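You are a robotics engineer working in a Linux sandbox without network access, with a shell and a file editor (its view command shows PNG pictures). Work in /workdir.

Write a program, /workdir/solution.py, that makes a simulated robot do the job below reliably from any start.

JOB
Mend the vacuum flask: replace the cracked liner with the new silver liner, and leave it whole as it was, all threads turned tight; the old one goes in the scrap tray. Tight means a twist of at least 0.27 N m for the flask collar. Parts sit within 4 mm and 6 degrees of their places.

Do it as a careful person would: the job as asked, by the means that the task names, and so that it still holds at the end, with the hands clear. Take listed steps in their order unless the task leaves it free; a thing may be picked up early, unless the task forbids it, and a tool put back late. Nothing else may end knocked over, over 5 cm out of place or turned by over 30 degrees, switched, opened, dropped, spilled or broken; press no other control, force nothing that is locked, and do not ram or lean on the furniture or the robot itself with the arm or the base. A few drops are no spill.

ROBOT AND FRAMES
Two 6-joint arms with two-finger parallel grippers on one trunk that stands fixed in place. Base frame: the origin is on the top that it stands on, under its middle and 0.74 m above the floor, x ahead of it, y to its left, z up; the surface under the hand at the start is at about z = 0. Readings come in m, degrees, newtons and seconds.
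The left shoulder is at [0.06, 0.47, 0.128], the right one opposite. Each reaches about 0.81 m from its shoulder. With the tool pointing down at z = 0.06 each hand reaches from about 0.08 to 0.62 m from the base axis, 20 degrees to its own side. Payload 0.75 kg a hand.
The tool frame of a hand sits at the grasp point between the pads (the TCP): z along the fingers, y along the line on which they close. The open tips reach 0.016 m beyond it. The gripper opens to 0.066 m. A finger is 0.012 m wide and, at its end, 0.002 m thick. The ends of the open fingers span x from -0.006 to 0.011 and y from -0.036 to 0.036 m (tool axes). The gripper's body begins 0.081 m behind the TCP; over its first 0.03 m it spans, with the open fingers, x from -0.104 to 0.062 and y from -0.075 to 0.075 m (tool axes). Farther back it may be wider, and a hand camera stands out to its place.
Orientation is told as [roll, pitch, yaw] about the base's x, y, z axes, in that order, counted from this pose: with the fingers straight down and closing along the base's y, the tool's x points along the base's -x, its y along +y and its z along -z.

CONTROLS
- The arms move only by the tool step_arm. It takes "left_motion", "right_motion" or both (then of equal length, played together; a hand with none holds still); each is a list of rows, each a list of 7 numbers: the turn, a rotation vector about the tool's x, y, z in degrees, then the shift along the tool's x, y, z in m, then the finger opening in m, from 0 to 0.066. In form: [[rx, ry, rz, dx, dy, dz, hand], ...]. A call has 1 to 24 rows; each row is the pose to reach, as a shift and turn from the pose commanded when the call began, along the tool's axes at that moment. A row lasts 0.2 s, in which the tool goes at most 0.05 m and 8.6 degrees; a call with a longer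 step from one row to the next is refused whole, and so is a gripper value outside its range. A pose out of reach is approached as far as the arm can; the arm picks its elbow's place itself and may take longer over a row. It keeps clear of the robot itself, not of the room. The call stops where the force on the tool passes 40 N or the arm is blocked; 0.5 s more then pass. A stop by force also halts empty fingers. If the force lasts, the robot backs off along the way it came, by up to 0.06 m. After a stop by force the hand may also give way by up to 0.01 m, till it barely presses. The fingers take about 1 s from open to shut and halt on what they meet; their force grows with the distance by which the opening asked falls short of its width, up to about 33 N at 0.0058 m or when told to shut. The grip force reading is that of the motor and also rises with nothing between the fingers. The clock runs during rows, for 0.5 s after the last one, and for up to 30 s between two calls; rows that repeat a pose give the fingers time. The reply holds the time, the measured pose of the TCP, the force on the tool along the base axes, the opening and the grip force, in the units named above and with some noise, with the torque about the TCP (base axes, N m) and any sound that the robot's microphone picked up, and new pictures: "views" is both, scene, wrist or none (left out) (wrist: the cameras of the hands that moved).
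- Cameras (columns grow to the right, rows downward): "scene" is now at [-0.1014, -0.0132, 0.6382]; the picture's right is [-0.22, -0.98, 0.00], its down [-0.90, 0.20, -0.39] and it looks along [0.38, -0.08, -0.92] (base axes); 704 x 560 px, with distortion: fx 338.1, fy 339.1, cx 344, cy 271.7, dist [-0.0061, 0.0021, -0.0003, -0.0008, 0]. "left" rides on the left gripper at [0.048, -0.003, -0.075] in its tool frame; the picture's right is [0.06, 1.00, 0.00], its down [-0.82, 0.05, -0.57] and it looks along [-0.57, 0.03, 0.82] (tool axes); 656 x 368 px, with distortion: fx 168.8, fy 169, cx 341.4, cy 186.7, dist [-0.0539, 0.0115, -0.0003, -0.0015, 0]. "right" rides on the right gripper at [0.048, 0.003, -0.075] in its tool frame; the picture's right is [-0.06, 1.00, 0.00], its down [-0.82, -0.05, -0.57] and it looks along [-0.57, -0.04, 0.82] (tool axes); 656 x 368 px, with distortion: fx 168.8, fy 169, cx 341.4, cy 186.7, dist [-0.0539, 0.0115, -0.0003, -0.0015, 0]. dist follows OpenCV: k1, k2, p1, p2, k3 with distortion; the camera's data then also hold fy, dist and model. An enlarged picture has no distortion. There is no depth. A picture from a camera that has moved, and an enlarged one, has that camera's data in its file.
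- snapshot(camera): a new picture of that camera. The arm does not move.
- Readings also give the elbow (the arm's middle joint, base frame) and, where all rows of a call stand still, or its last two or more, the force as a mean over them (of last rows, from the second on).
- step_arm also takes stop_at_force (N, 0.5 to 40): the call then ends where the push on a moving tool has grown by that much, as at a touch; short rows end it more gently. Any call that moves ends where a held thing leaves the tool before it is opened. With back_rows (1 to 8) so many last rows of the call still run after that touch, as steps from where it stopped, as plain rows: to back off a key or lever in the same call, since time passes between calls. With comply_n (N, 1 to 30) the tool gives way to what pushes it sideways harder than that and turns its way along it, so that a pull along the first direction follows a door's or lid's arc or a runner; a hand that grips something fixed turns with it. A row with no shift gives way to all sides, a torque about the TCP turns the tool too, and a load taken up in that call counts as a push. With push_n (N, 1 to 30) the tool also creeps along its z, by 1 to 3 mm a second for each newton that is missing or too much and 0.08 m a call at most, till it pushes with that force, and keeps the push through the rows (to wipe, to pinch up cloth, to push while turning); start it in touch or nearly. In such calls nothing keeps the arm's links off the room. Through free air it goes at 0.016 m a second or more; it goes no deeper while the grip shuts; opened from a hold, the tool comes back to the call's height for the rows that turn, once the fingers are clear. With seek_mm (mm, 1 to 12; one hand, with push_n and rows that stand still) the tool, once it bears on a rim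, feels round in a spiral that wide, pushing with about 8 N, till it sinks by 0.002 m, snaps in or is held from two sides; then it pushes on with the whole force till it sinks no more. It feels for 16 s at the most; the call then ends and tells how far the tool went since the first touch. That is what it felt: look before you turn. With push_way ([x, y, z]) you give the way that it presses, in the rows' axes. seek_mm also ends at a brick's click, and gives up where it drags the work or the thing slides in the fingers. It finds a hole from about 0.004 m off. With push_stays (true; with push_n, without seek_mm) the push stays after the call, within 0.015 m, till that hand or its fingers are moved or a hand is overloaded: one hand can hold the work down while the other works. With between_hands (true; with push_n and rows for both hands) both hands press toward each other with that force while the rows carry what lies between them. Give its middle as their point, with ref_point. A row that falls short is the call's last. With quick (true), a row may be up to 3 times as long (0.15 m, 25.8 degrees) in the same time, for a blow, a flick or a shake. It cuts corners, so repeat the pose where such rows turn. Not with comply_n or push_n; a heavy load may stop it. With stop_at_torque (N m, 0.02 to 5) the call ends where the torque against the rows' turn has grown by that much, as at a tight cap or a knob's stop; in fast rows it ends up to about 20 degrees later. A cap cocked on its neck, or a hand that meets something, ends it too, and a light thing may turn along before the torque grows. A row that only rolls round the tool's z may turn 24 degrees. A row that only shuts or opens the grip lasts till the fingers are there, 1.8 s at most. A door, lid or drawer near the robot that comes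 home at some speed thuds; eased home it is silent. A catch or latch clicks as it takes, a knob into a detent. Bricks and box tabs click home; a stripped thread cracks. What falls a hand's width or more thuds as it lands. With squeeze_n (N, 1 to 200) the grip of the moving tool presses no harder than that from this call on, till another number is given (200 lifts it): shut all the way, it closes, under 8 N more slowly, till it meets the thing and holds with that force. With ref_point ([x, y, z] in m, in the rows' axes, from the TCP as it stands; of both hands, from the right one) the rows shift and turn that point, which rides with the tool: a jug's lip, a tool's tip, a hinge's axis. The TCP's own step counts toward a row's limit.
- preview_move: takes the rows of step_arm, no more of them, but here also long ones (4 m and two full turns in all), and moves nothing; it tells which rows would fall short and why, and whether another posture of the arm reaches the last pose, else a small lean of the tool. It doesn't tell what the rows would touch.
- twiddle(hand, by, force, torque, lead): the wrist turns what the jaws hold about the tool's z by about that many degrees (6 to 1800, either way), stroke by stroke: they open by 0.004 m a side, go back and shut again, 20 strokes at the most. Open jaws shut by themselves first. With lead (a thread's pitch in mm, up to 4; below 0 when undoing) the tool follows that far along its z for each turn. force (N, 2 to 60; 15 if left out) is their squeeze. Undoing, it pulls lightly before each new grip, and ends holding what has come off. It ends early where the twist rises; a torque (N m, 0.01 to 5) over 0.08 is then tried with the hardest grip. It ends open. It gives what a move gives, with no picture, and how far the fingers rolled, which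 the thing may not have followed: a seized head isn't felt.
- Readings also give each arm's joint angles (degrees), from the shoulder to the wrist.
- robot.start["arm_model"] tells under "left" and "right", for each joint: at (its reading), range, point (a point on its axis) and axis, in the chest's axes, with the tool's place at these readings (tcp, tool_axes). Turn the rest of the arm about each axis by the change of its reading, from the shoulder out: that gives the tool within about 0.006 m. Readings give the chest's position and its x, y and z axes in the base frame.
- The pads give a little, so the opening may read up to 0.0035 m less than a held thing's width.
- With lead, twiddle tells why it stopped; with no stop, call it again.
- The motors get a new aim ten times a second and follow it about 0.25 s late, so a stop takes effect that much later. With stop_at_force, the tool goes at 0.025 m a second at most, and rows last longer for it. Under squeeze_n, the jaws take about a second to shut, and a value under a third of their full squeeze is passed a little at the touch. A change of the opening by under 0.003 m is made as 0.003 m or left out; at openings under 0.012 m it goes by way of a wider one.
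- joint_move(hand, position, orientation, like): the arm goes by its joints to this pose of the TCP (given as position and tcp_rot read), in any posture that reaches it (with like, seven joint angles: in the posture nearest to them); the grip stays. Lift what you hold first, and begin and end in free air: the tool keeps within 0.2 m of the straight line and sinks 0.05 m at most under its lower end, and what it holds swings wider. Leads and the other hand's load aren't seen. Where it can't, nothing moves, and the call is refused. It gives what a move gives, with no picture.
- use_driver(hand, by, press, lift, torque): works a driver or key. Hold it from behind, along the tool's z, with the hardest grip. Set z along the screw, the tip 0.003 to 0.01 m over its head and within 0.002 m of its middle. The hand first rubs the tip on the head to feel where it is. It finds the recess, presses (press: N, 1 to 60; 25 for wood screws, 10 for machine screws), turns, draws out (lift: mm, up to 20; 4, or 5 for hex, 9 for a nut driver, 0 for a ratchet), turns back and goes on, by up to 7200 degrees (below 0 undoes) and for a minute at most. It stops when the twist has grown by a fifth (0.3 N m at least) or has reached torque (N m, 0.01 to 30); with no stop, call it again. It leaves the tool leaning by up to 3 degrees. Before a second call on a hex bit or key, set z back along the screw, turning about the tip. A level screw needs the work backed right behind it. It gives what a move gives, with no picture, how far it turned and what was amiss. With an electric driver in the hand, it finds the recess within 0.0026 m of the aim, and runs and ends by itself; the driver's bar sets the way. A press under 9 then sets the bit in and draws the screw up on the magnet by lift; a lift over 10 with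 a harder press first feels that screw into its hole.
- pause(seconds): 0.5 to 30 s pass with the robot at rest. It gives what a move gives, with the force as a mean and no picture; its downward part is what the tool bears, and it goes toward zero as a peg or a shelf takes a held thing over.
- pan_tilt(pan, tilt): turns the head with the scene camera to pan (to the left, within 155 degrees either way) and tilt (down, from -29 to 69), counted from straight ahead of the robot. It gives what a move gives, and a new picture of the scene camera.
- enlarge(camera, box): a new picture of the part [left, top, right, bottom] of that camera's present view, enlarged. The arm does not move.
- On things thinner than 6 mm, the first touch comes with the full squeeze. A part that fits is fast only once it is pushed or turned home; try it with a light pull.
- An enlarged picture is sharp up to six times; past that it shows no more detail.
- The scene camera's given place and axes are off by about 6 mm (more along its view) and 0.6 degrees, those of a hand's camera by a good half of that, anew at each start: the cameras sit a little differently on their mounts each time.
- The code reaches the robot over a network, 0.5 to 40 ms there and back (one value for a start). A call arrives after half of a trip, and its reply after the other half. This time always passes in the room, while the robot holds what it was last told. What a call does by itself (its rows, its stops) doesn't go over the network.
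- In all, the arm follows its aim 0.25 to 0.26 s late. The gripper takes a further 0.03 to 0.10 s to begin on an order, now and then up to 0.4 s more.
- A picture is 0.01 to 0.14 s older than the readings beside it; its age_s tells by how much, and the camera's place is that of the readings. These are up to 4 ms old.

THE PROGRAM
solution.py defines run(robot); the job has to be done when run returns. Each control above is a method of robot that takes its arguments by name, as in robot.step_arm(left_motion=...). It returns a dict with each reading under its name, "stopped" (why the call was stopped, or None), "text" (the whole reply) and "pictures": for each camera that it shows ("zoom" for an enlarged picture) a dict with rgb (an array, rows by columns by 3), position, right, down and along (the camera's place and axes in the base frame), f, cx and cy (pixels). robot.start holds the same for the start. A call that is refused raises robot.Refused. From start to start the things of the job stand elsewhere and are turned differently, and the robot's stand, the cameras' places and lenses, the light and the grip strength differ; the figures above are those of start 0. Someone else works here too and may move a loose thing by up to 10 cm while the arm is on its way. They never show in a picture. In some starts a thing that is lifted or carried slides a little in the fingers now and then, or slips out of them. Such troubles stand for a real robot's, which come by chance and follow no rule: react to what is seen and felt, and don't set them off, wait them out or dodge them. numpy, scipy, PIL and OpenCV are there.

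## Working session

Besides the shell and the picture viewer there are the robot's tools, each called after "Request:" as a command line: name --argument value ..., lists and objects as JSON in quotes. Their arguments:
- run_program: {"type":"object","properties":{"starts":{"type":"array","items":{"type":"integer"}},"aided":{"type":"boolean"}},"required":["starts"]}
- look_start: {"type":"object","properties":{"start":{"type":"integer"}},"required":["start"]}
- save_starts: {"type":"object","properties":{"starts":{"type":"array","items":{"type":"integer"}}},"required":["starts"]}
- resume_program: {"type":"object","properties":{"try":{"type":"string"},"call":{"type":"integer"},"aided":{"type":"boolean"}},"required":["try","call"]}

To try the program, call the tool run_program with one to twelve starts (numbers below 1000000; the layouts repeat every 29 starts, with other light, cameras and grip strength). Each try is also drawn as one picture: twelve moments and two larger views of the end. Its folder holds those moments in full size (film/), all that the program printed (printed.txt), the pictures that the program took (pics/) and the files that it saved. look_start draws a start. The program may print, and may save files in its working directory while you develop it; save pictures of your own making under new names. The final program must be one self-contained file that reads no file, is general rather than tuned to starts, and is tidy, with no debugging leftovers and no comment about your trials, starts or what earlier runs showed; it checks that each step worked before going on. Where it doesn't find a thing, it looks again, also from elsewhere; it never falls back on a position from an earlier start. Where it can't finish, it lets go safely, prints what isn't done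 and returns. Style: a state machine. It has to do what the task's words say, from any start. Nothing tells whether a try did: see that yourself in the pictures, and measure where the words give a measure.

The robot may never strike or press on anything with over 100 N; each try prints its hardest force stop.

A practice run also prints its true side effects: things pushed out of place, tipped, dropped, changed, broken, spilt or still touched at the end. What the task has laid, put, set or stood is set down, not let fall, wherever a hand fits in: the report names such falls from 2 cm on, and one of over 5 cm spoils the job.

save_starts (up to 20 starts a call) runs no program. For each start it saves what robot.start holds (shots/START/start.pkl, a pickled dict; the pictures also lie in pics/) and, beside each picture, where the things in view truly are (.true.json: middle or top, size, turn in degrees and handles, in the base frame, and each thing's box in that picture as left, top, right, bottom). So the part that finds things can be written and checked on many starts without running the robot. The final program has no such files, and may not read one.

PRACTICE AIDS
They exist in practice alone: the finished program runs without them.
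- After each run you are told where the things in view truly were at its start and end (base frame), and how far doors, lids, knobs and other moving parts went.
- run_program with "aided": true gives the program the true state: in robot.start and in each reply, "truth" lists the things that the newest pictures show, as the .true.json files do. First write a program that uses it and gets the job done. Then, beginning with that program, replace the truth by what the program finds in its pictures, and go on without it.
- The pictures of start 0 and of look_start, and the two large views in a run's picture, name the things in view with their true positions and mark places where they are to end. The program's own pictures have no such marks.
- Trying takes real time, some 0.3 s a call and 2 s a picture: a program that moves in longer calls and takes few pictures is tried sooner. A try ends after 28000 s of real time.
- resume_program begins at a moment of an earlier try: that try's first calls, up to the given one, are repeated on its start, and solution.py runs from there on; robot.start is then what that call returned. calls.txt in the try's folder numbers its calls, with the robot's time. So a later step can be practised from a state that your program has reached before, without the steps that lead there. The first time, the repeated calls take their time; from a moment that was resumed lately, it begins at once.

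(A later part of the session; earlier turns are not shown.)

View /workdir/dev/a.png

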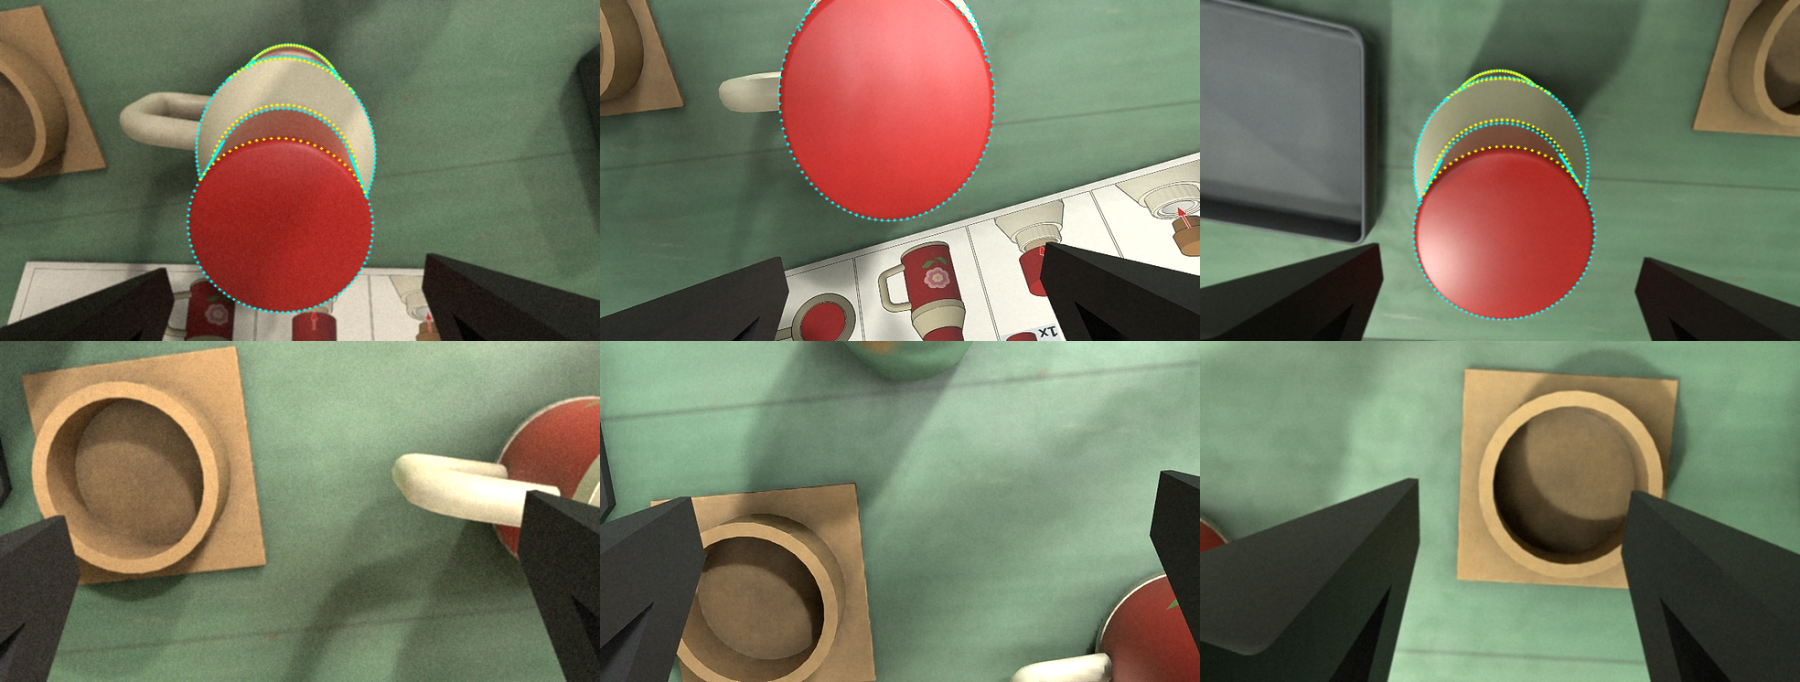

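```bash
cd /workdir; ls; cat src/00_head.py src/10_geometry.py
```

```text
dev
pics
runs
shots
solution.py
src
start0
"""Mend a vacuum flask: swap its cracked liner for the new one and build it up again.

One arm (the worker, on the side away from the scrap tray) handles the parts from above;
the other (the steadier) holds the casing by its handle.  The arms' readings are only
roughly true, so every grasp and every fit is aimed by matching the outlines of the round
parts in the pictures.  Lengths are in metres and angles in degrees.
"""
from collections import namedtuple

import cv2
import numpy as np
from scipy import ndimage
from scipy.spatial.transform import Rotation


# --------------------------------------------------------------------------------------
# Geometry
# --------------------------------------------------------------------------------------

UP = np.array([0.0, 0.0, 1.0])
FINGERS_DOWN = np.diag([-1.0, 1.0, -1.0])


def norm(v):
    return float(np.linalg.norm(v))


def unit(v):
    v = np.asarray(v, float)
    return v / np.maximum(np.linalg.norm(v, axis=-1, keepdims=True), 1e-12)


def turn(rotvec):
    """Rotation matrix of a rotation vector in degrees."""
    return Rotation.from_rotvec(np.asarray(rotvec, float), degrees=True).as_matrix()


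def rotvec_of(matrix):
    return Rotation.from_matrix(matrix).as_rotvec(degrees=True)


def wrap(angle):
    return (angle + 180.0) % 360.0 - 180.0


def bearing(v):
    return float(np.degrees(np.arctan2(v[1], v[0])))


def heading(angle):
    a = np.radians(angle)
    return np.array([np.cos(a), np.sin(a), 0.0])


def at_height(p, z):
    return np.array([p[0], p[1], z], float)


def angle_between(a, b):
    return float(np.degrees(np.arctan2(norm(np.cross(a, b)), np.dot(a, b))))


def swing(a, b):
    """The shortest rotation that takes direction a to direction b."""
    return turn(unit(np.cross(a, b)) * angle_between(a, b))


def across(v, axis):
    """The part of v that is square to the axis."""
    return v - axis * np.dot(v, axis)


def tool_axes(yaw, lean=0.0):
    """Tool axes with the fingers leaning from straight down toward the bearing yaw."""
    return turn(UP * yaw) @ turn([0, -lean, 0]) @ FINGERS_DOWN


class Pose(namedtuple("Pose", "foot axis")):
    """Place of a round part: the middle of its underside and the way its axis points."""

    def at(self, height):
        return self.foot + self.axis * height

    def raised(self, height):
        return Pose(self.at(height), self.axis)

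    @property
    def tilt(self):
        return angle_between(self.axis, UP)
```

```bash
cd /workdir; cat src/20_vision.py src/30_parts.py; cat dev/base.py dev/mk.sh dev/vt.py dev/mont.py
```

```text
# --------------------------------------------------------------------------------------
# Pictures and the outlines of round parts
# --------------------------------------------------------------------------------------

# Ranges of log(red / green) and of log(blue / green), and the least brightness.
COLOURS = {
    "red": ((0.42, 4.0), (-0.38, 0.40), 22),
    "cream": ((-0.12, 0.20), (-0.36, 0.0), 50),
    "cork": ((0.12, 0.42), (-0.65, -0.25), 28),
    "orange": ((0.42, 1.0), (-0.90, -0.36), 28),
    "tarnish": ((-0.08, 0.55), (-0.60, -0.12), 20),
}


def chroma(rgb):
    logs = np.log(rgb + 4.0)
    return np.stack([logs[..., 0] - logs[..., 1], logs[..., 2] - logs[..., 1]], -1)


class View:
    """A picture together with the camera that took it."""

    def __init__(self, picture, shift=(0.0, 0.0, 0.0)):
        self.rgb = np.asarray(picture["rgb"], np.float32)
        self.height, self.width = self.rgb.shape[:2]
        self.origin = np.asarray(picture["position"], float) + shift
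        u, _, vt = np.linalg.svd(np.array([picture[k] for k in ("right", "down", "along")], float))
        self.axes = u @ vt
        self.f = np.array([picture["f"], picture.get("fy", picture["f"])], float)
        self.centre = np.array([picture["cx"], picture["cy"]], float)
        self.dist = np.asarray(picture.get("dist", np.zeros(5)), float)
        self.cast = np.zeros(2)
        self._blurred = {}

    def depth(self, points):
        return (np.asarray(points) - self.origin) @ self.axes[2]

    def project(self, points):
        c = (np.asarray(points) - self.origin) @ self.axes.T
        z = np.maximum(c[..., 2], 1e-3)
        x, y = c[..., 0] / z, c[..., 1] / z
        k1, k2, p1, p2, k3 = self.dist
        r2 = np.minimum(x * x + y * y, 9.0)
        radial = 1 + r2 * (k1 + r2 * (k2 + r2 * k3))
        xd = x * radial + 2 * p1 * x * y + p2 * (r2 + 2 * x * x)
        yd = y * radial + p1 * (r2 + 2 * y * y) + 2 * p2 * x * y
        return np.stack([xd, yd], -1) * self.f + self.centre

    def rays(self, pixels):
        pixels = np.asarray(pixels, float)
        flat = ((pixels - self.centre) / self.f).reshape(-1, 1, 2)
        flat = cv2.undistortPoints(flat, np.eye(3), self.dist).reshape(pixels.shape)
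        return unit(np.concatenate([flat, np.ones(flat.shape[:-1] + (1,))], -1) @ self.axes)

    def on_level(self, pixels, z):
        """Where the pixels' rays meet the level plane at height z."""
        rays = self.rays(pixels)
        return self.origin + rays * ((z - self.origin[2]) / np.minimum(rays[..., 2:], -1e-3))

    def shows(self, pixels, margin=0.0):
        u, v = pixels[..., 0], pixels[..., 1]
        return (u >= margin) & (v >= margin) & (u <= self.width - 1 - margin) & (v <= self.height - 1 - margin)

    def blurred(self, sigma):
        sigma = round(float(sigma), 1)
        if sigma not in self._blurred:
            self._blurred[sigma] = cv2.GaussianBlur(self.rgb, (0, 0), sigma)
        return self._blurred[sigma]

    def sample(self, pixels, sigma=1.0):
        return sample(self.blurred(sigma), pixels)

    def likeness(self, rgb, colour):
        """How well colours match a named one, from 0 to 1; the black gripper matches none."""
        if colour is None:
            return np.ones(rgb.shape[:-1])
        reds, blues, least = COLOURS[colour]
        c = chroma(rgb) - self.cast
        miss = np.hypot(c[..., 0] - np.clip(c[..., 0], *reds), c[..., 1] - np.clip(c[..., 1], *blues))
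        return np.clip((rgb.max(-1) / least - 0.7) / 0.5, 0, 1) * np.exp(-(miss / 0.08) ** 2)


def sample(image, pixels):
    """Bilinear look-up of an array of pixel positions of any shape."""
    flat = np.asarray(pixels, np.float32).reshape(-1, 2)
    padded = np.resize(flat, (len(flat) // 1024 + 1, 1024, 2))
    values = cv2.remap(image, padded, None, cv2.INTER_LINEAR, borderMode=cv2.BORDER_REPLICATE)
    return values.reshape((-1,) + image.shape[2:])[:len(flat)].reshape(np.shape(pixels)[:-1] + image.shape[2:])


class Shape:
    """A solid of revolution.

    Each piece is (colour, section), the section being a polygon of (radius, height) corners
    that runs anticlockwise.  A corner with a third number is an edge seen in pictures and
    the number is its weight; the sides of upright walls are found from the view.
    """
    CELL = 0.0004

    def __init__(self, *pieces):
        self.pieces = pieces
        corners = np.array([c[:2] for _, section in pieces for c in section])
        self.radius, self.top = corners.max(0)
        self.bottom = corners[:, 1].min()
        grid = np.zeros((int((self.top - self.bottom) / self.CELL) + 5, int(self.radius / self.CELL) + 5), np.uint8)
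        for _, section in pieces:
            polygon = (np.array([c[:2] for c in section]) - [0, self.bottom]) / self.CELL + [0, 2]
            cv2.fillPoly(grid, [np.round(polygon * 16).astype(np.int32)], 1, shift=4)
        self.solid = cv2.erode(grid, np.ones((3, 3), np.uint8)) > 0

    def raised(self, height):
        return Shape(*[(colour, [(c[0], c[1] + height, *c[2:]) for c in section]) for colour, section in self.pieces])

    def __add__(self, other):
        return Shape(*self.pieces, *other.pieces)

    def hides(self, points, eye):
        """Whether the solid lies between the points and the eye (all in its own frame)."""
        way = unit(eye - points)
        steps = np.concatenate([np.arange(0.001, 0.02, 0.0007), np.arange(0.02, 0.3, 0.0015)])
        trail = points[:, None] + way[:, None] * steps[:, None]
        col = np.round(np.hypot(trail[..., 0], trail[..., 1]) / self.CELL).astype(int)
        row = np.round((trail[..., 2] - self.bottom) / self.CELL).astype(int) + 2
        rows, cols = self.solid.shape
        return self.solid[np.clip(row, 0, rows - 1), np.minimum(col, cols - 1)].any(1)

    def outline(self, eye, spacing):
        """Visible edge points with their tangents, outward ways, weights and colours."""
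        found = []
        for colour, section in self.pieces:
            for i, corner in enumerate(section):
                before, here, after = (np.array(section[(i + k) % len(section)][:2]) for k in (-1, 0, 1))
                if len(corner) > 2:
                    found.append((*self._rim(before, here, after, eye, spacing, corner[2]), colour))
                if after[1] - here[1] > 0.002 and min(here[0], after[0]) > 0:
                    found.append((*self._sides(here, after, eye, spacing), colour))
        points, tangents, outward, weights = (np.concatenate([f[k] for f in found]) for k in range(4))
        colours = np.concatenate([[f[4]] * len(f[0]) for f in found])
        keep = weights > 0
        keep[keep] = ~self.hides(points[keep] + outward[keep] * 0.0004, eye)
        return points[keep], tangents[keep], outward[keep], weights[keep], colours[keep]

    @staticmethod
    def _rim(before, here, after, eye, spacing, weight):
        a = np.linspace(0, 2 * np.pi, max(16, int(2 * np.pi * here[0] / spacing)), endpoint=False)
        radial = np.stack([np.cos(a), np.sin(a), 0 * a], -1)
        points = radial * here[0] + UP * here[1]
        normals = [radial * d[1] - UP * d[0] for d in (unit(here - before), unit(after - here))]
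        facing = [np.sum(n * (eye - points), -1) > 0 for n in normals]
        crease = np.where(facing[0] & facing[1], 0.35, 1.0) * (facing[0] | facing[1])
        return points, np.cross(UP, radial), unit(normals[0] + normals[1]), weight * crease

    @staticmethod
    def _sides(low, high, eye, spacing):
        slope = unit(high - low)
        cosine = (low[0] + (eye[2] - low[1]) * slope[0] / slope[1]) / max(np.hypot(eye[0], eye[1]), 1e-6)
        count = max(1, int(norm(high - low) / spacing)) if abs(cosine) < 0.98 else 0
        a = np.arctan2(eye[1], eye[0]) + np.repeat([-1, 1], count) * np.arccos(np.clip(cosine, -1, 1))
        radial = np.stack([np.cos(a), np.sin(a), 0 * a], -1)
        along = low + (high - low) * (np.tile(np.arange(count), 2)[:, None] + 0.5) / max(count, 1)
        return (radial * along[:, :1] + UP * along[:, 1:], radial * slope[0] + UP * slope[1],
                radial * slope[1] - UP * slope[0], np.ones(len(a)))


Outline = namedtuple("Outline", "points pixels normals weights colours")
Fit = namedtuple("Fit", "pose support scatter spread")


def outline_in(view, shape, pose, blockers=(), spacing=0.002):
    """The outline of a shape as a view would show it, less what other shapes hide."""
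    frame = swing(UP, pose.axis)
    points, tangents, outward, weights, colours = shape.outline((view.origin - pose.foot) @ frame, spacing)
    points, tangents, outward = points @ frame.T + pose.foot, tangents @ frame.T, outward @ frame.T
    pixels = view.project(points)
    along = unit(view.project(points + tangents * 1e-4) - pixels)
    normals = along[:, ::-1] * [1, -1]
    normals *= np.where(np.sum(normals * (view.project(points + outward * 1e-4) - pixels), -1) < 0, -1, 1)[:, None]
    keep = view.shows(pixels, 4) & (view.depth(points) > 0.02)
    for other, place in blockers:
        frame = swing(UP, place.axis)
        keep &= ~other.hides((points - outward * 0.001 - place.foot) @ frame, (view.origin - place.foot) @ frame)
    return Outline(points[keep], pixels[keep], normals[keep], weights[keep], colours[keep])


def edge_strength(view, inner, outer, colours):
    """How much a step from the inner to the outer colour looks like a part's edge."""
    step = np.log(inner + 10.0) - np.log(outer + 10.0)
    grey = step.mean(-1)
    contrast = np.sqrt(grey ** 2 + 2.0 * np.sum((step - grey[..., None]) ** 2, -1))
    strength = contrast / (contrast + 0.2)
    for colour in set(colours):
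        rows = colours == colour
        strength[rows] *= view.likeness(inner[rows], colour)
    return strength


def slide_to_match(view, shape, pose, reach, blockers=()):
    """Shift a pose square to the line of sight, by up to reach, to where its outline matches best."""
    line = outline_in(view, shape, pose, blockers, spacing=shape.radius / 7)
    if len(line.points) < 8:
        return pose
    middle = line.points.mean(0)
    step = max(reach / 22, 0.0007)
    sight = unit(middle - view.origin)
    side = unit(across(view.axes[0], sight))
    grid = np.arange(-reach, reach + step / 2, step)
    shifts = (grid[:, None, None] * side + grid[:, None] * np.cross(sight, side)).reshape(-1, 3)
    pixels = view.project(line.points[:, None] + shifts)
    gap = max(1.5, 0.9 * step * view.f[0] / view.depth(middle))
    inner, outer = (view.sample(pixels + line.normals[:, None] * gap * s, gap / 2) for s in (-1, 1))
    score = line.weights @ (edge_strength(view, inner, outer, line.colours) * view.shows(pixels))
    score *= 1 - 0.15 * np.sum(shifts ** 2, -1) / reach ** 2
    return Pose(pose.foot + shifts[np.argmax(score)], pose.axis)


def find_edges(view, line, span, blur):
    """For each outline point, the offset along its normal to the best edge, and its strength."""
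    offsets = np.arange(-np.ceil(span) - 1, np.ceil(span) + 1.25, 0.5)
    along = line.normals[:, ::-1] * [1, -1]

    def strip(shift):
        pixels = line.pixels[:, None] + line.normals[:, None] * (offsets + shift)[:, None]
        return sum(view.sample(pixels + along[:, None] * s * blur, blur * 0.7) for s in (-1.5, 0, 1.5)) / 3

    slope = np.linalg.norm(strip(-0.75) - strip(0.75), axis=-1)
    peaks = (slope[:, 1:-1] >= slope[:, :-2]) & (slope[:, 1:-1] > slope[:, 2:])
    strength = edge_strength(view, strip(-2.2 * blur), strip(2.2 * blur), line.colours)[:, 1:-1]
    strength *= peaks * slope[:, 1:-1] / np.maximum(ndimage.maximum_filter1d(slope, int(8 * blur) | 1)[:, 1:-1], 1e-6)
    best = np.argmax(strength * np.exp(-0.5 * (offsets[1:-1] / span) ** 2), 1)
    rows = np.arange(len(best))
    left, mid, right = (slope[rows, best + k] for k in range(3))
    nudge = np.clip(0.5 * (left - right) / np.minimum(left - 2 * mid + right, -1e-6), -0.5, 0.5)
    return offsets[best + 1] + 0.5 * nudge, strength[rows, best]


def fit_shape(view, shape, guess, reach=0.0, lean=3.0, rise=0.02, blockers=()):
    """Fit a shape's pose to a picture.

    The guess may be off by reach sideways, by about lean degrees in tilt and by about rise
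    along its axis.  support tells which share of the outline found an edge.
    """
    pose = slide_to_match(view, shape, guess, reach, blockers) if reach else guess
    sides = swing(UP, guess.axis)[:, :2].T
    failed = Fit(guess, 0.0, np.inf, np.full(5, np.inf))
    for window in (0.004, 0.003, 0.002, 0.0015, 0.001, 0.0007, 0.0007):
        line = outline_in(view, shape, pose, blockers, spacing=min(0.002, shape.radius / 14))
        if len(line.points) < 12:
            return failed
        pivot = pose.at(np.mean((line.points - pose.foot) @ pose.axis))
        scale = view.f[0] / view.depth(pivot)
        span = max(window * scale, 1.5)
        offsets, strength = find_edges(view, line, span, max(1.0, 0.00022 * scale))
        moves = [np.broadcast_to(d, line.points.shape) for d in (*sides, guess.axis)]
        moves += [np.cross(d, line.points - pivot) for d in sides]
        slopes = np.stack([np.sum((view.project(line.points + m * 1e-4) - line.pixels) * line.normals, -1) / 1e-4
                           for m in moves], -1)
        prior = np.diag(1 / np.array([0.03, 0.03, rise, np.radians(lean), np.radians(lean)]) ** 2)
        strayed = np.concatenate([np.array([*sides, guess.axis]) @ (pose.foot - guess.foot),
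                                  sides @ np.cross(guess.axis, pose.axis)])
        noise = max(0.0006 * scale, 1.0)
        change = np.zeros(5)
        for limit in (1.5, 1.0, 0.7, 0.5):
            misses = offsets - slopes @ change
            near = np.maximum(1 - (misses / max(limit * span, 1.5)) ** 2, 0) ** 2
            weights = line.weights * strength * near / noise ** 2
            information = slopes.T @ (slopes * weights[:, None]) + prior
            change = np.linalg.solve(information, slopes.T @ (weights * offsets) - prior @ strayed)
        rotation = turn(np.degrees(change[3:] @ sides))
        foot = pivot + rotation @ (pose.foot - pivot) + change[:2] @ sides + change[2] * guess.axis
        pose = Pose(foot, rotation @ pose.axis)
    if weights.sum() <= 0:
        return failed
    support = np.sum(line.weights * (strength > 0.25) * (near > 0.2)) / line.weights.sum()
    scatter = np.sqrt(np.sum(weights * misses ** 2) / weights.sum()) / scale
    return Fit(pose, float(support), float(scatter), np.sqrt(np.diag(np.linalg.inv(information))))


# --------------------------------------------------------------------------------------
# The flask's parts
# --------------------------------------------------------------------------------------

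def in_mm(colour, *corners):
    return colour, [(c[0] / 1000, c[1] / 1000, *c[2:]) for c in corners]


def liner_shape(colour):
    return Shape(in_mm(colour, (0, 0), (22, 0, 1), (29.1, 3.6, 1), (32, 14), (32, 117), (30.2, 130), (24.6, 142, 1),
                       (18, 142), (18, 176, 1), (14.3, 176, 1), (14.3, 146), (0, 146)))


CASING = Shape(in_mm("cream", (0, 0), (41, 0, 1), (41, 6, 0.5), (0, 6)),
               in_mm("red", (0, 6), (40.1, 6), (40.1, 123, 1), (36.6, 123), (36.6, 135, 1), (35, 135, 1),
                     (35, 12), (0, 12)))
COLLAR = Shape(in_mm("cream", (38, 0), (41.7, 0, 1), (41.7, 14, 1), (30, 47.3, 1), (24.3, 47.3), (24.3, 67, 1),
                     (19.2, 67, 1), (19.2, 44), (26.5, 44), (38, 12)))
CUP = Shape(in_mm("red", (25.5, 0), (28.8, 0, 1), (28.8, 46.4, 1), (0, 47), (0, 44), (25.5, 44)))
CORK = Shape(in_mm("cork", (0, 0), (12, 0, 1), (13.5, 16), (17.5, 16, 1), (17.5, 35, 1), (0, 36)))
SEAL = Shape(in_mm("orange", (19, 0, 1), (26, 0, 1), (26, 12, 1), (19, 12, 1)))
OLD_LINER = liner_shape("tarnish")
NEW_LINER = liner_shape(None)

import numpy as np, cv2, json
from scipy.spatial.transform import Rotation as Rot
np.set_printoptions(precision=4,suppress=True,linewidth=170)
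R0=np.diag([-1.,1,-1])
def rpy2R(r): return Rot.from_euler('xyz',r,degrees=True).as_matrix()@R0
def R2rpy(R): return Rot.from_matrix(R@R0).as_euler('xyz',degrees=True)
def Rz(a): return Rot.from_euler('z',a,degrees=True).as_matrix()
def toolR(az,tilt,flip=False):
    """fingers lean toward azimuth az by tilt from straight down"""
    R=Rz(az)@Rot.from_euler('y',-tilt,degrees=True).as_matrix()@R0
    return R@Rz(180) if flip else R
class D:
    def __init__(s,robot):
        s.r=robot; s.last=robot.start; s.gap={h:min(0.066,robot.start[h+'_finger_gap']) for h in('left','right')}; s.n=0; s.v=False
    def call(s,name,**k):
        r=getattr(s.r,name)(**k); s.n+=1
        if 'left_position' in r: s.last=r
        return r
    def pose(s,h): return np.array(s.last[h+'_position']),rpy2R(s.last[h+'_tcp_rot'])
    def show(s,h,tag=''):
        l=s.last
        print(f"[{s.n}] {tag} t={l['time_s']} p={l[h+'_position']} r={l[h+'_tcp_rot']} F={l[h+'_ft_force']} M={l[h+'_moment']} gap={l[h+'_finger_gap']} gf={l[h+'_gripper_force']} stop={l['stopped']}")
    def extra(s,r=None):
        r=r or s.last
        print('   >>',' | '.join(x for x in r['text'].split('\n') if not x.startswith(('left_','right_','chest','head','time_s')) and 'joints allow' not in x))
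    def rel(s,h,dp=(0,0,0),dR=None,gap=None,step=0.02,ang=6,hold=0,n=None,**k):
        """dp, dR in base axes"""
        p,R=s.pose(h)
        if gap is not None: s.gap[h]=gap
        t=R.T@np.array(dp,float); w=np.zeros(3) if dR is None else R.T@Rot.from_matrix(dR).as_rotvec(degrees=True)
        n=n or int(max(1,np.ceil(np.linalg.norm(t)/step),np.ceil(np.linalg.norm(w)/ang)))
        rows=[[*(w*i/n),*(t*i/n),s.gap[h]] for i in list(range(1,n+1))+[n]*hold]
        return s.call('step_arm',**{h+'_motion':[[float(x) for x in r] for r in rows]},**k)
    def move(s,h,p,R=None,gap=None,step=0.025,ang=7,it=2,tol=0.001,**k):
        p=np.array(p,float)
        if R is None: R=s.pose(h)[1]
        j=0
        while j<it:
            p0,Ra=s.pose(h); dp=p-p0; rv=Rot.from_matrix(R@Ra.T).as_rotvec(degrees=True)
            if j and np.linalg.norm(dp)<tol and np.linalg.norm(rv)<0.5: break
            n=max(np.linalg.norm(dp)/step,np.linalg.norm(rv)/ang); f=min(1,22/max(n,1e-6))
            r=s.rel(h,dp*f,Rot.from_rotvec(rv*f,degrees=True).as_matrix(),gap,step,ang,**k)
            if s.v: s.show(h,'  mv')
            if r['stopped']: s.show(h,'STOP'); s.extra(); break
            if f==1: j+=1
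    def grip(s,h,gap,**k): return s.rel(h,gap=gap,**k)
    def truth(s,r,names=None):
        for t in r.get('truth') or []:
            if t['name'] in('leaflet','scrap','scrap tray','liner holder') and not names: continue
            if names and t['name'] not in names: continue
            print('      T',t['name'],t.get('centre'),'sz',t.get('size'),'yaw',t.get('yaw'),'tilt',t.get('tilt'),t.get('foot_top_z'),{k:v for k,v in t.items() if k not in('name','centre','size','yaw','tilt','foot_top_z','box','handles')} or '')
        return {t['name']:t for t in r.get('truth') or []}
    def zoom(s,p,half=0.12,cam='scene'):
        if not hasattr(s,'cam'): s.cam=(s.r.start.get('pictures') or {}).get('scene') or s.call('snapshot',camera='scene')['pictures']['scene']
        c=s.cam
        d=np.array(p)-c['position']; z=d@c['along']; u=c['cx']+c['f']*(d@c['right'])/z; v=c['cy']+c['f']*(d@c['down'])/z; w=c['f']*half/z
        return s.call('enlarge',camera=cam,box=[int(u-w*1.25),int(v-w),int(u+w*1.25),int(v+w)])
#!/bin/bash
# usage: mk.sh < experiment   -> solution.py = base + experiment
cat /workdir/dev/base.py - > /workdir/solution.py
import glob,json,pickle,sys,time
exec(''.join(open(f).read() for f in sorted(glob.glob('/workdir/src/*.py'))))
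from PIL import Image
np.set_printoptions(precision=4,suppress=True,linewidth=170)
def load(f):
    f=f if f.startswith('/') else '/workdir/'+f
    p=json.load(open(f[:-4]+'.json')); p['rgb']=np.array(Image.open(f).convert('RGB')); return p
def draw(view,items,sc=2,gain=1.0):
    im=np.clip(cv2.resize(view.rgb,None,fx=sc,fy=sc,interpolation=cv2.INTER_CUBIC)*gain,0,255).astype(np.uint8)
    for k,(shape,pose) in enumerate(items):
        l=outline_in(view,shape,pose,[x for j,x in enumerate(items) if j!=k])
        for p,w in zip(l.pixels,l.weights): cv2.circle(im,tuple(np.round(((p+0.5)*sc-0.5)*16).astype(int)),16,(0,255,255) if w>0.5 else (255,255,0),-1,cv2.LINE_AA,4)
    return im
def sheet(ims,cols,out='/workdir/dev/a.png',w=None):
    if w: ims=[cv2.resize(i,(w,int(i.shape[0]*w/i.shape[1])),interpolation=cv2.INTER_AREA) for i in ims]
    W=max(i.shape[1] for i in ims); rows=[ims[i:i+cols] for i in range(0,len(ims),cols)]; H=[max(i.shape[0] for i in r) for r in rows]
    M=np.zeros((sum(H),W*min(cols,len(ims)),3),np.uint8); y=0
    for r,h in zip(rows,H):
        for j,i in enumerate(r): M[y:y+i.shape[0],j*W:j*W+i.shape[1]]=i
        y+=h
    Image.fromarray(M).save(out)
def fs(f): return f"foot {f.pose.foot*1000} ax {np.degrees(f.pose.axis[:2])} sup {f.support:.2f} sc {f.scatter*1000:.2f} sd {f.spread[:3]*1000} {np.degrees(f.spread[3:])}"
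import sys,glob
from PIL import Image, ImageDraw
def mont(fs,out,cols=3,w=600):
    ims=[Image.open(f).convert('RGB') for f in fs]
    ims=[i.resize((w,int(i.height*w/i.width)),Image.LANCZOS) for i in ims]
    rows=[ims[i:i+cols] for i in range(0,len(ims),cols)]
    H=[max(i.height for i in r) for r in rows]
    M=Image.new('RGB',(w*min(cols,len(ims)),sum(H))); y=0;k=0
    for r,h in zip(rows,H):
        for j,i in enumerate(r):
            ImageDraw.Draw(i).text((4,4),fs[k].split('/')[-1],fill=(255,255,0)); k+=1
            M.paste(i,(j*w,y))
        y+=h
    M.save(out)
if __name__=='__main__':
    mont(sys.argv[3:],'/workdir/dev/a.png',int(sys.argv[1]),int(sys.argv[2]))
```

View /workdir/start0/pics/000_scene.png

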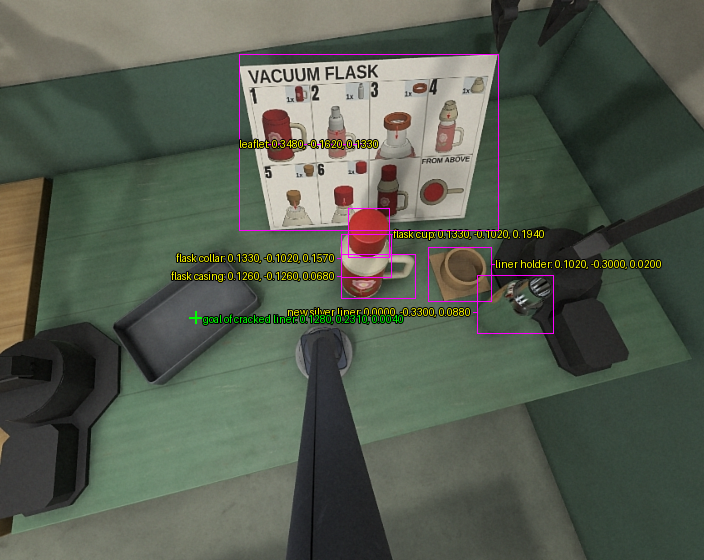

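```bash
cd /workdir; ls shots/0 shots/0/pics; ls runs; python3 dev/mont.py 4 480 $(for i in 0 1 2 3 4 5 6 7 8 9 10 11; do ls shots/$i/pics/*scene.png; done); cp dev/a.png dev/b.png; python3 dev/mont.py 4 480 $(for i in 12 13 14 15 16 17 18 19; do ls shots/$i/pics/*scene.png; done); tail -20 runs/014_start0/calls.txt; cat runs/014_start0/printed.txt | tail -30
```

```text
shots/0:
pics
start.pkl

shots/0/pics:
000_left.json
000_left.png
000_left.true.json
000_right.json
000_right.png
000_right.true.json
000_scene.json
000_scene.png
000_scene.true.json
002_start1
003_start0
004_start0
005_start0
006_start0
007_start0
008_start0
009_start0
010_start0
011_start0
012_start0
013_start0
014_start0
015_start0
016_start0
017_start0
017_start12
017_start9
018_start0
018_start12
018_start9
192 297.8 s step_arm
193 297.8 s enlarge
194 299.5 s step_arm
195 300.7 s step_arm
196 301.8 s step_arm
197 301.8 s enlarge
198 303.8 s step_arm
199 305.5 s step_arm
200 308.3 s step_arm
201 309.8 s step_arm
202 310.5 s step_arm
203 312.5 s step_arm
204 313.2 s step_arm
205 314.8 s step_arm
206 316.8 s step_arm
207 316.8 s enlarge
208 318.8 s step_arm
209 318.8 s enlarge
210 320.8 s step_arm
211 320.8 s enlarge
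   >> 
      T flask casing [0.15, -0.055, 0.068] sz [0.132, 0.082, 0.135] yaw 93.0 tilt 0 [0.0, 0.135] 
      T rubber seal [0.152, -0.082, 0.169] sz [0.052, 0.052, 0.012] yaw 94.0 tilt 1 [0.163, 0.176] 
      T cracked liner [0.152, -0.081, 0.1] sz [0.064, 0.064, 0.176] yaw 94.0 tilt 0 [0.012, 0.188] 
[8]  t=286.8 p=[0.1476, -0.0844, 0.1945] r=[-0.8, 0.4, 0.0] F=[-1.8, -5.0, -5.3] M=[0.22, 0.01, -0.02] gap=0.0503 gf=8.5 stop=None
   >> 
      T flask casing [0.15, -0.055, 0.068] sz [0.132, 0.082, 0.135] yaw 93.0 tilt 0 [0.0, 0.135] 
      T rubber seal [0.152, -0.081, 0.185] sz [0.052, 0.052, 0.012] yaw 94.0 tilt 1 [0.178, 0.191] 
      T cracked liner [0.152, -0.081, 0.1] sz [0.064, 0.064, 0.176] yaw 94.0 tilt 0 [0.012, 0.188] 
[10]  t=288.8 p=[0.1477, -0.084, 0.2106] r=[-0.9, 0.4, 0.0] F=[-0.2, -5.2, -0.4] M=[0.12, -0.08, 0.01] gap=0.0389 gf=1.8 stop=None
   >> 
      T flask casing [0.15, -0.055, 0.068] sz [0.132, 0.082, 0.135] yaw 93.0 tilt 0 [0.0, 0.135] 
      T rubber seal [0.152, -0.081, 0.194] sz [0.052, 0.052, 0.012] yaw 94.0 tilt 1 [0.187, 0.2] 
      T cracked liner [0.152, -0.078, 0.1] sz [0.064, 0.064, 0.176] yaw 93.0 tilt 0 [0.012, 0.188] 
[19] seal down t=299.5 p=[0.3596, -0.5803, 0.0208] r=[0.1, -0.1, -0.2] F=[0.3, -0.9, 5.8] M=[0.12, 0.21, -0.05] gap=0.0368 gf=4.4 stop=None
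   >> 
      T rubber seal [0.362, -0.582, 0.006] sz [0.052, 0.052, 0.012] yaw 99.0 tilt 0 [0.0, 0.012] 
[30]  t=314.8 p=[0.1468, -0.0836, 0.1779] r=[0.1, 0.1, -0.2] F=[0.1, -0.7, 5.5] M=[-0.23, 0.04, 0.02] gap=0.035 gf=32.7 stop=None
[31]  t=316.8 p=[0.147, -0.0839, 0.2202] r=[-0.6, 0.3, -0.2] F=[-2.0, -7.5, -5.9] M=[0.21, -0.05, 0.01] gap=0.035 gf=32.9 stop=None
   >> 
      T flask casing [0.15, -0.055, 0.068] sz [0.132, 0.082, 0.135] yaw 93.0 tilt 0 [0.0, 0.135] 
      T cracked liner [0.151, -0.08, 0.143] sz [0.064, 0.064, 0.176] yaw 93.0 tilt 0 [0.054, 0.231] 
[33]  t=318.8 p=[0.1467, -0.0852, 0.2728] r=[-0.2, 0.2, -0.2] F=[-1.6, -7.8, -6.8] M=[0.27, -0.05, 0.01] gap=0.035 gf=33.2 stop=None
   >> 
      T flask casing [0.15, -0.055, 0.068] sz [0.132, 0.082, 0.135] yaw 93.0 tilt 0 [0.0, 0.135] 
      T cracked liner [0.151, -0.081, 0.195] sz [0.064, 0.064, 0.176] yaw 93.0 tilt 0 [0.107, 0.283] 
[35]  t=320.8 p=[0.1465, -0.0851, 0.3236] r=[-0.2, 0.2, -0.2] F=[-2.4, -9.8, -9.2] M=[0.24, -0.1, -0.03] gap=0.035 gf=32.6 stop=None
   >> 
      T flask casing [0.15, -0.055, 0.068] sz [0.132, 0.082, 0.135] yaw 93.0 tilt 0 [0.0, 0.135] 
      T cracked liner [0.15, -0.081, 0.246] sz [0.064, 0.064, 0.176] yaw 92.0 tilt 0 [0.158, 0.334] 
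```

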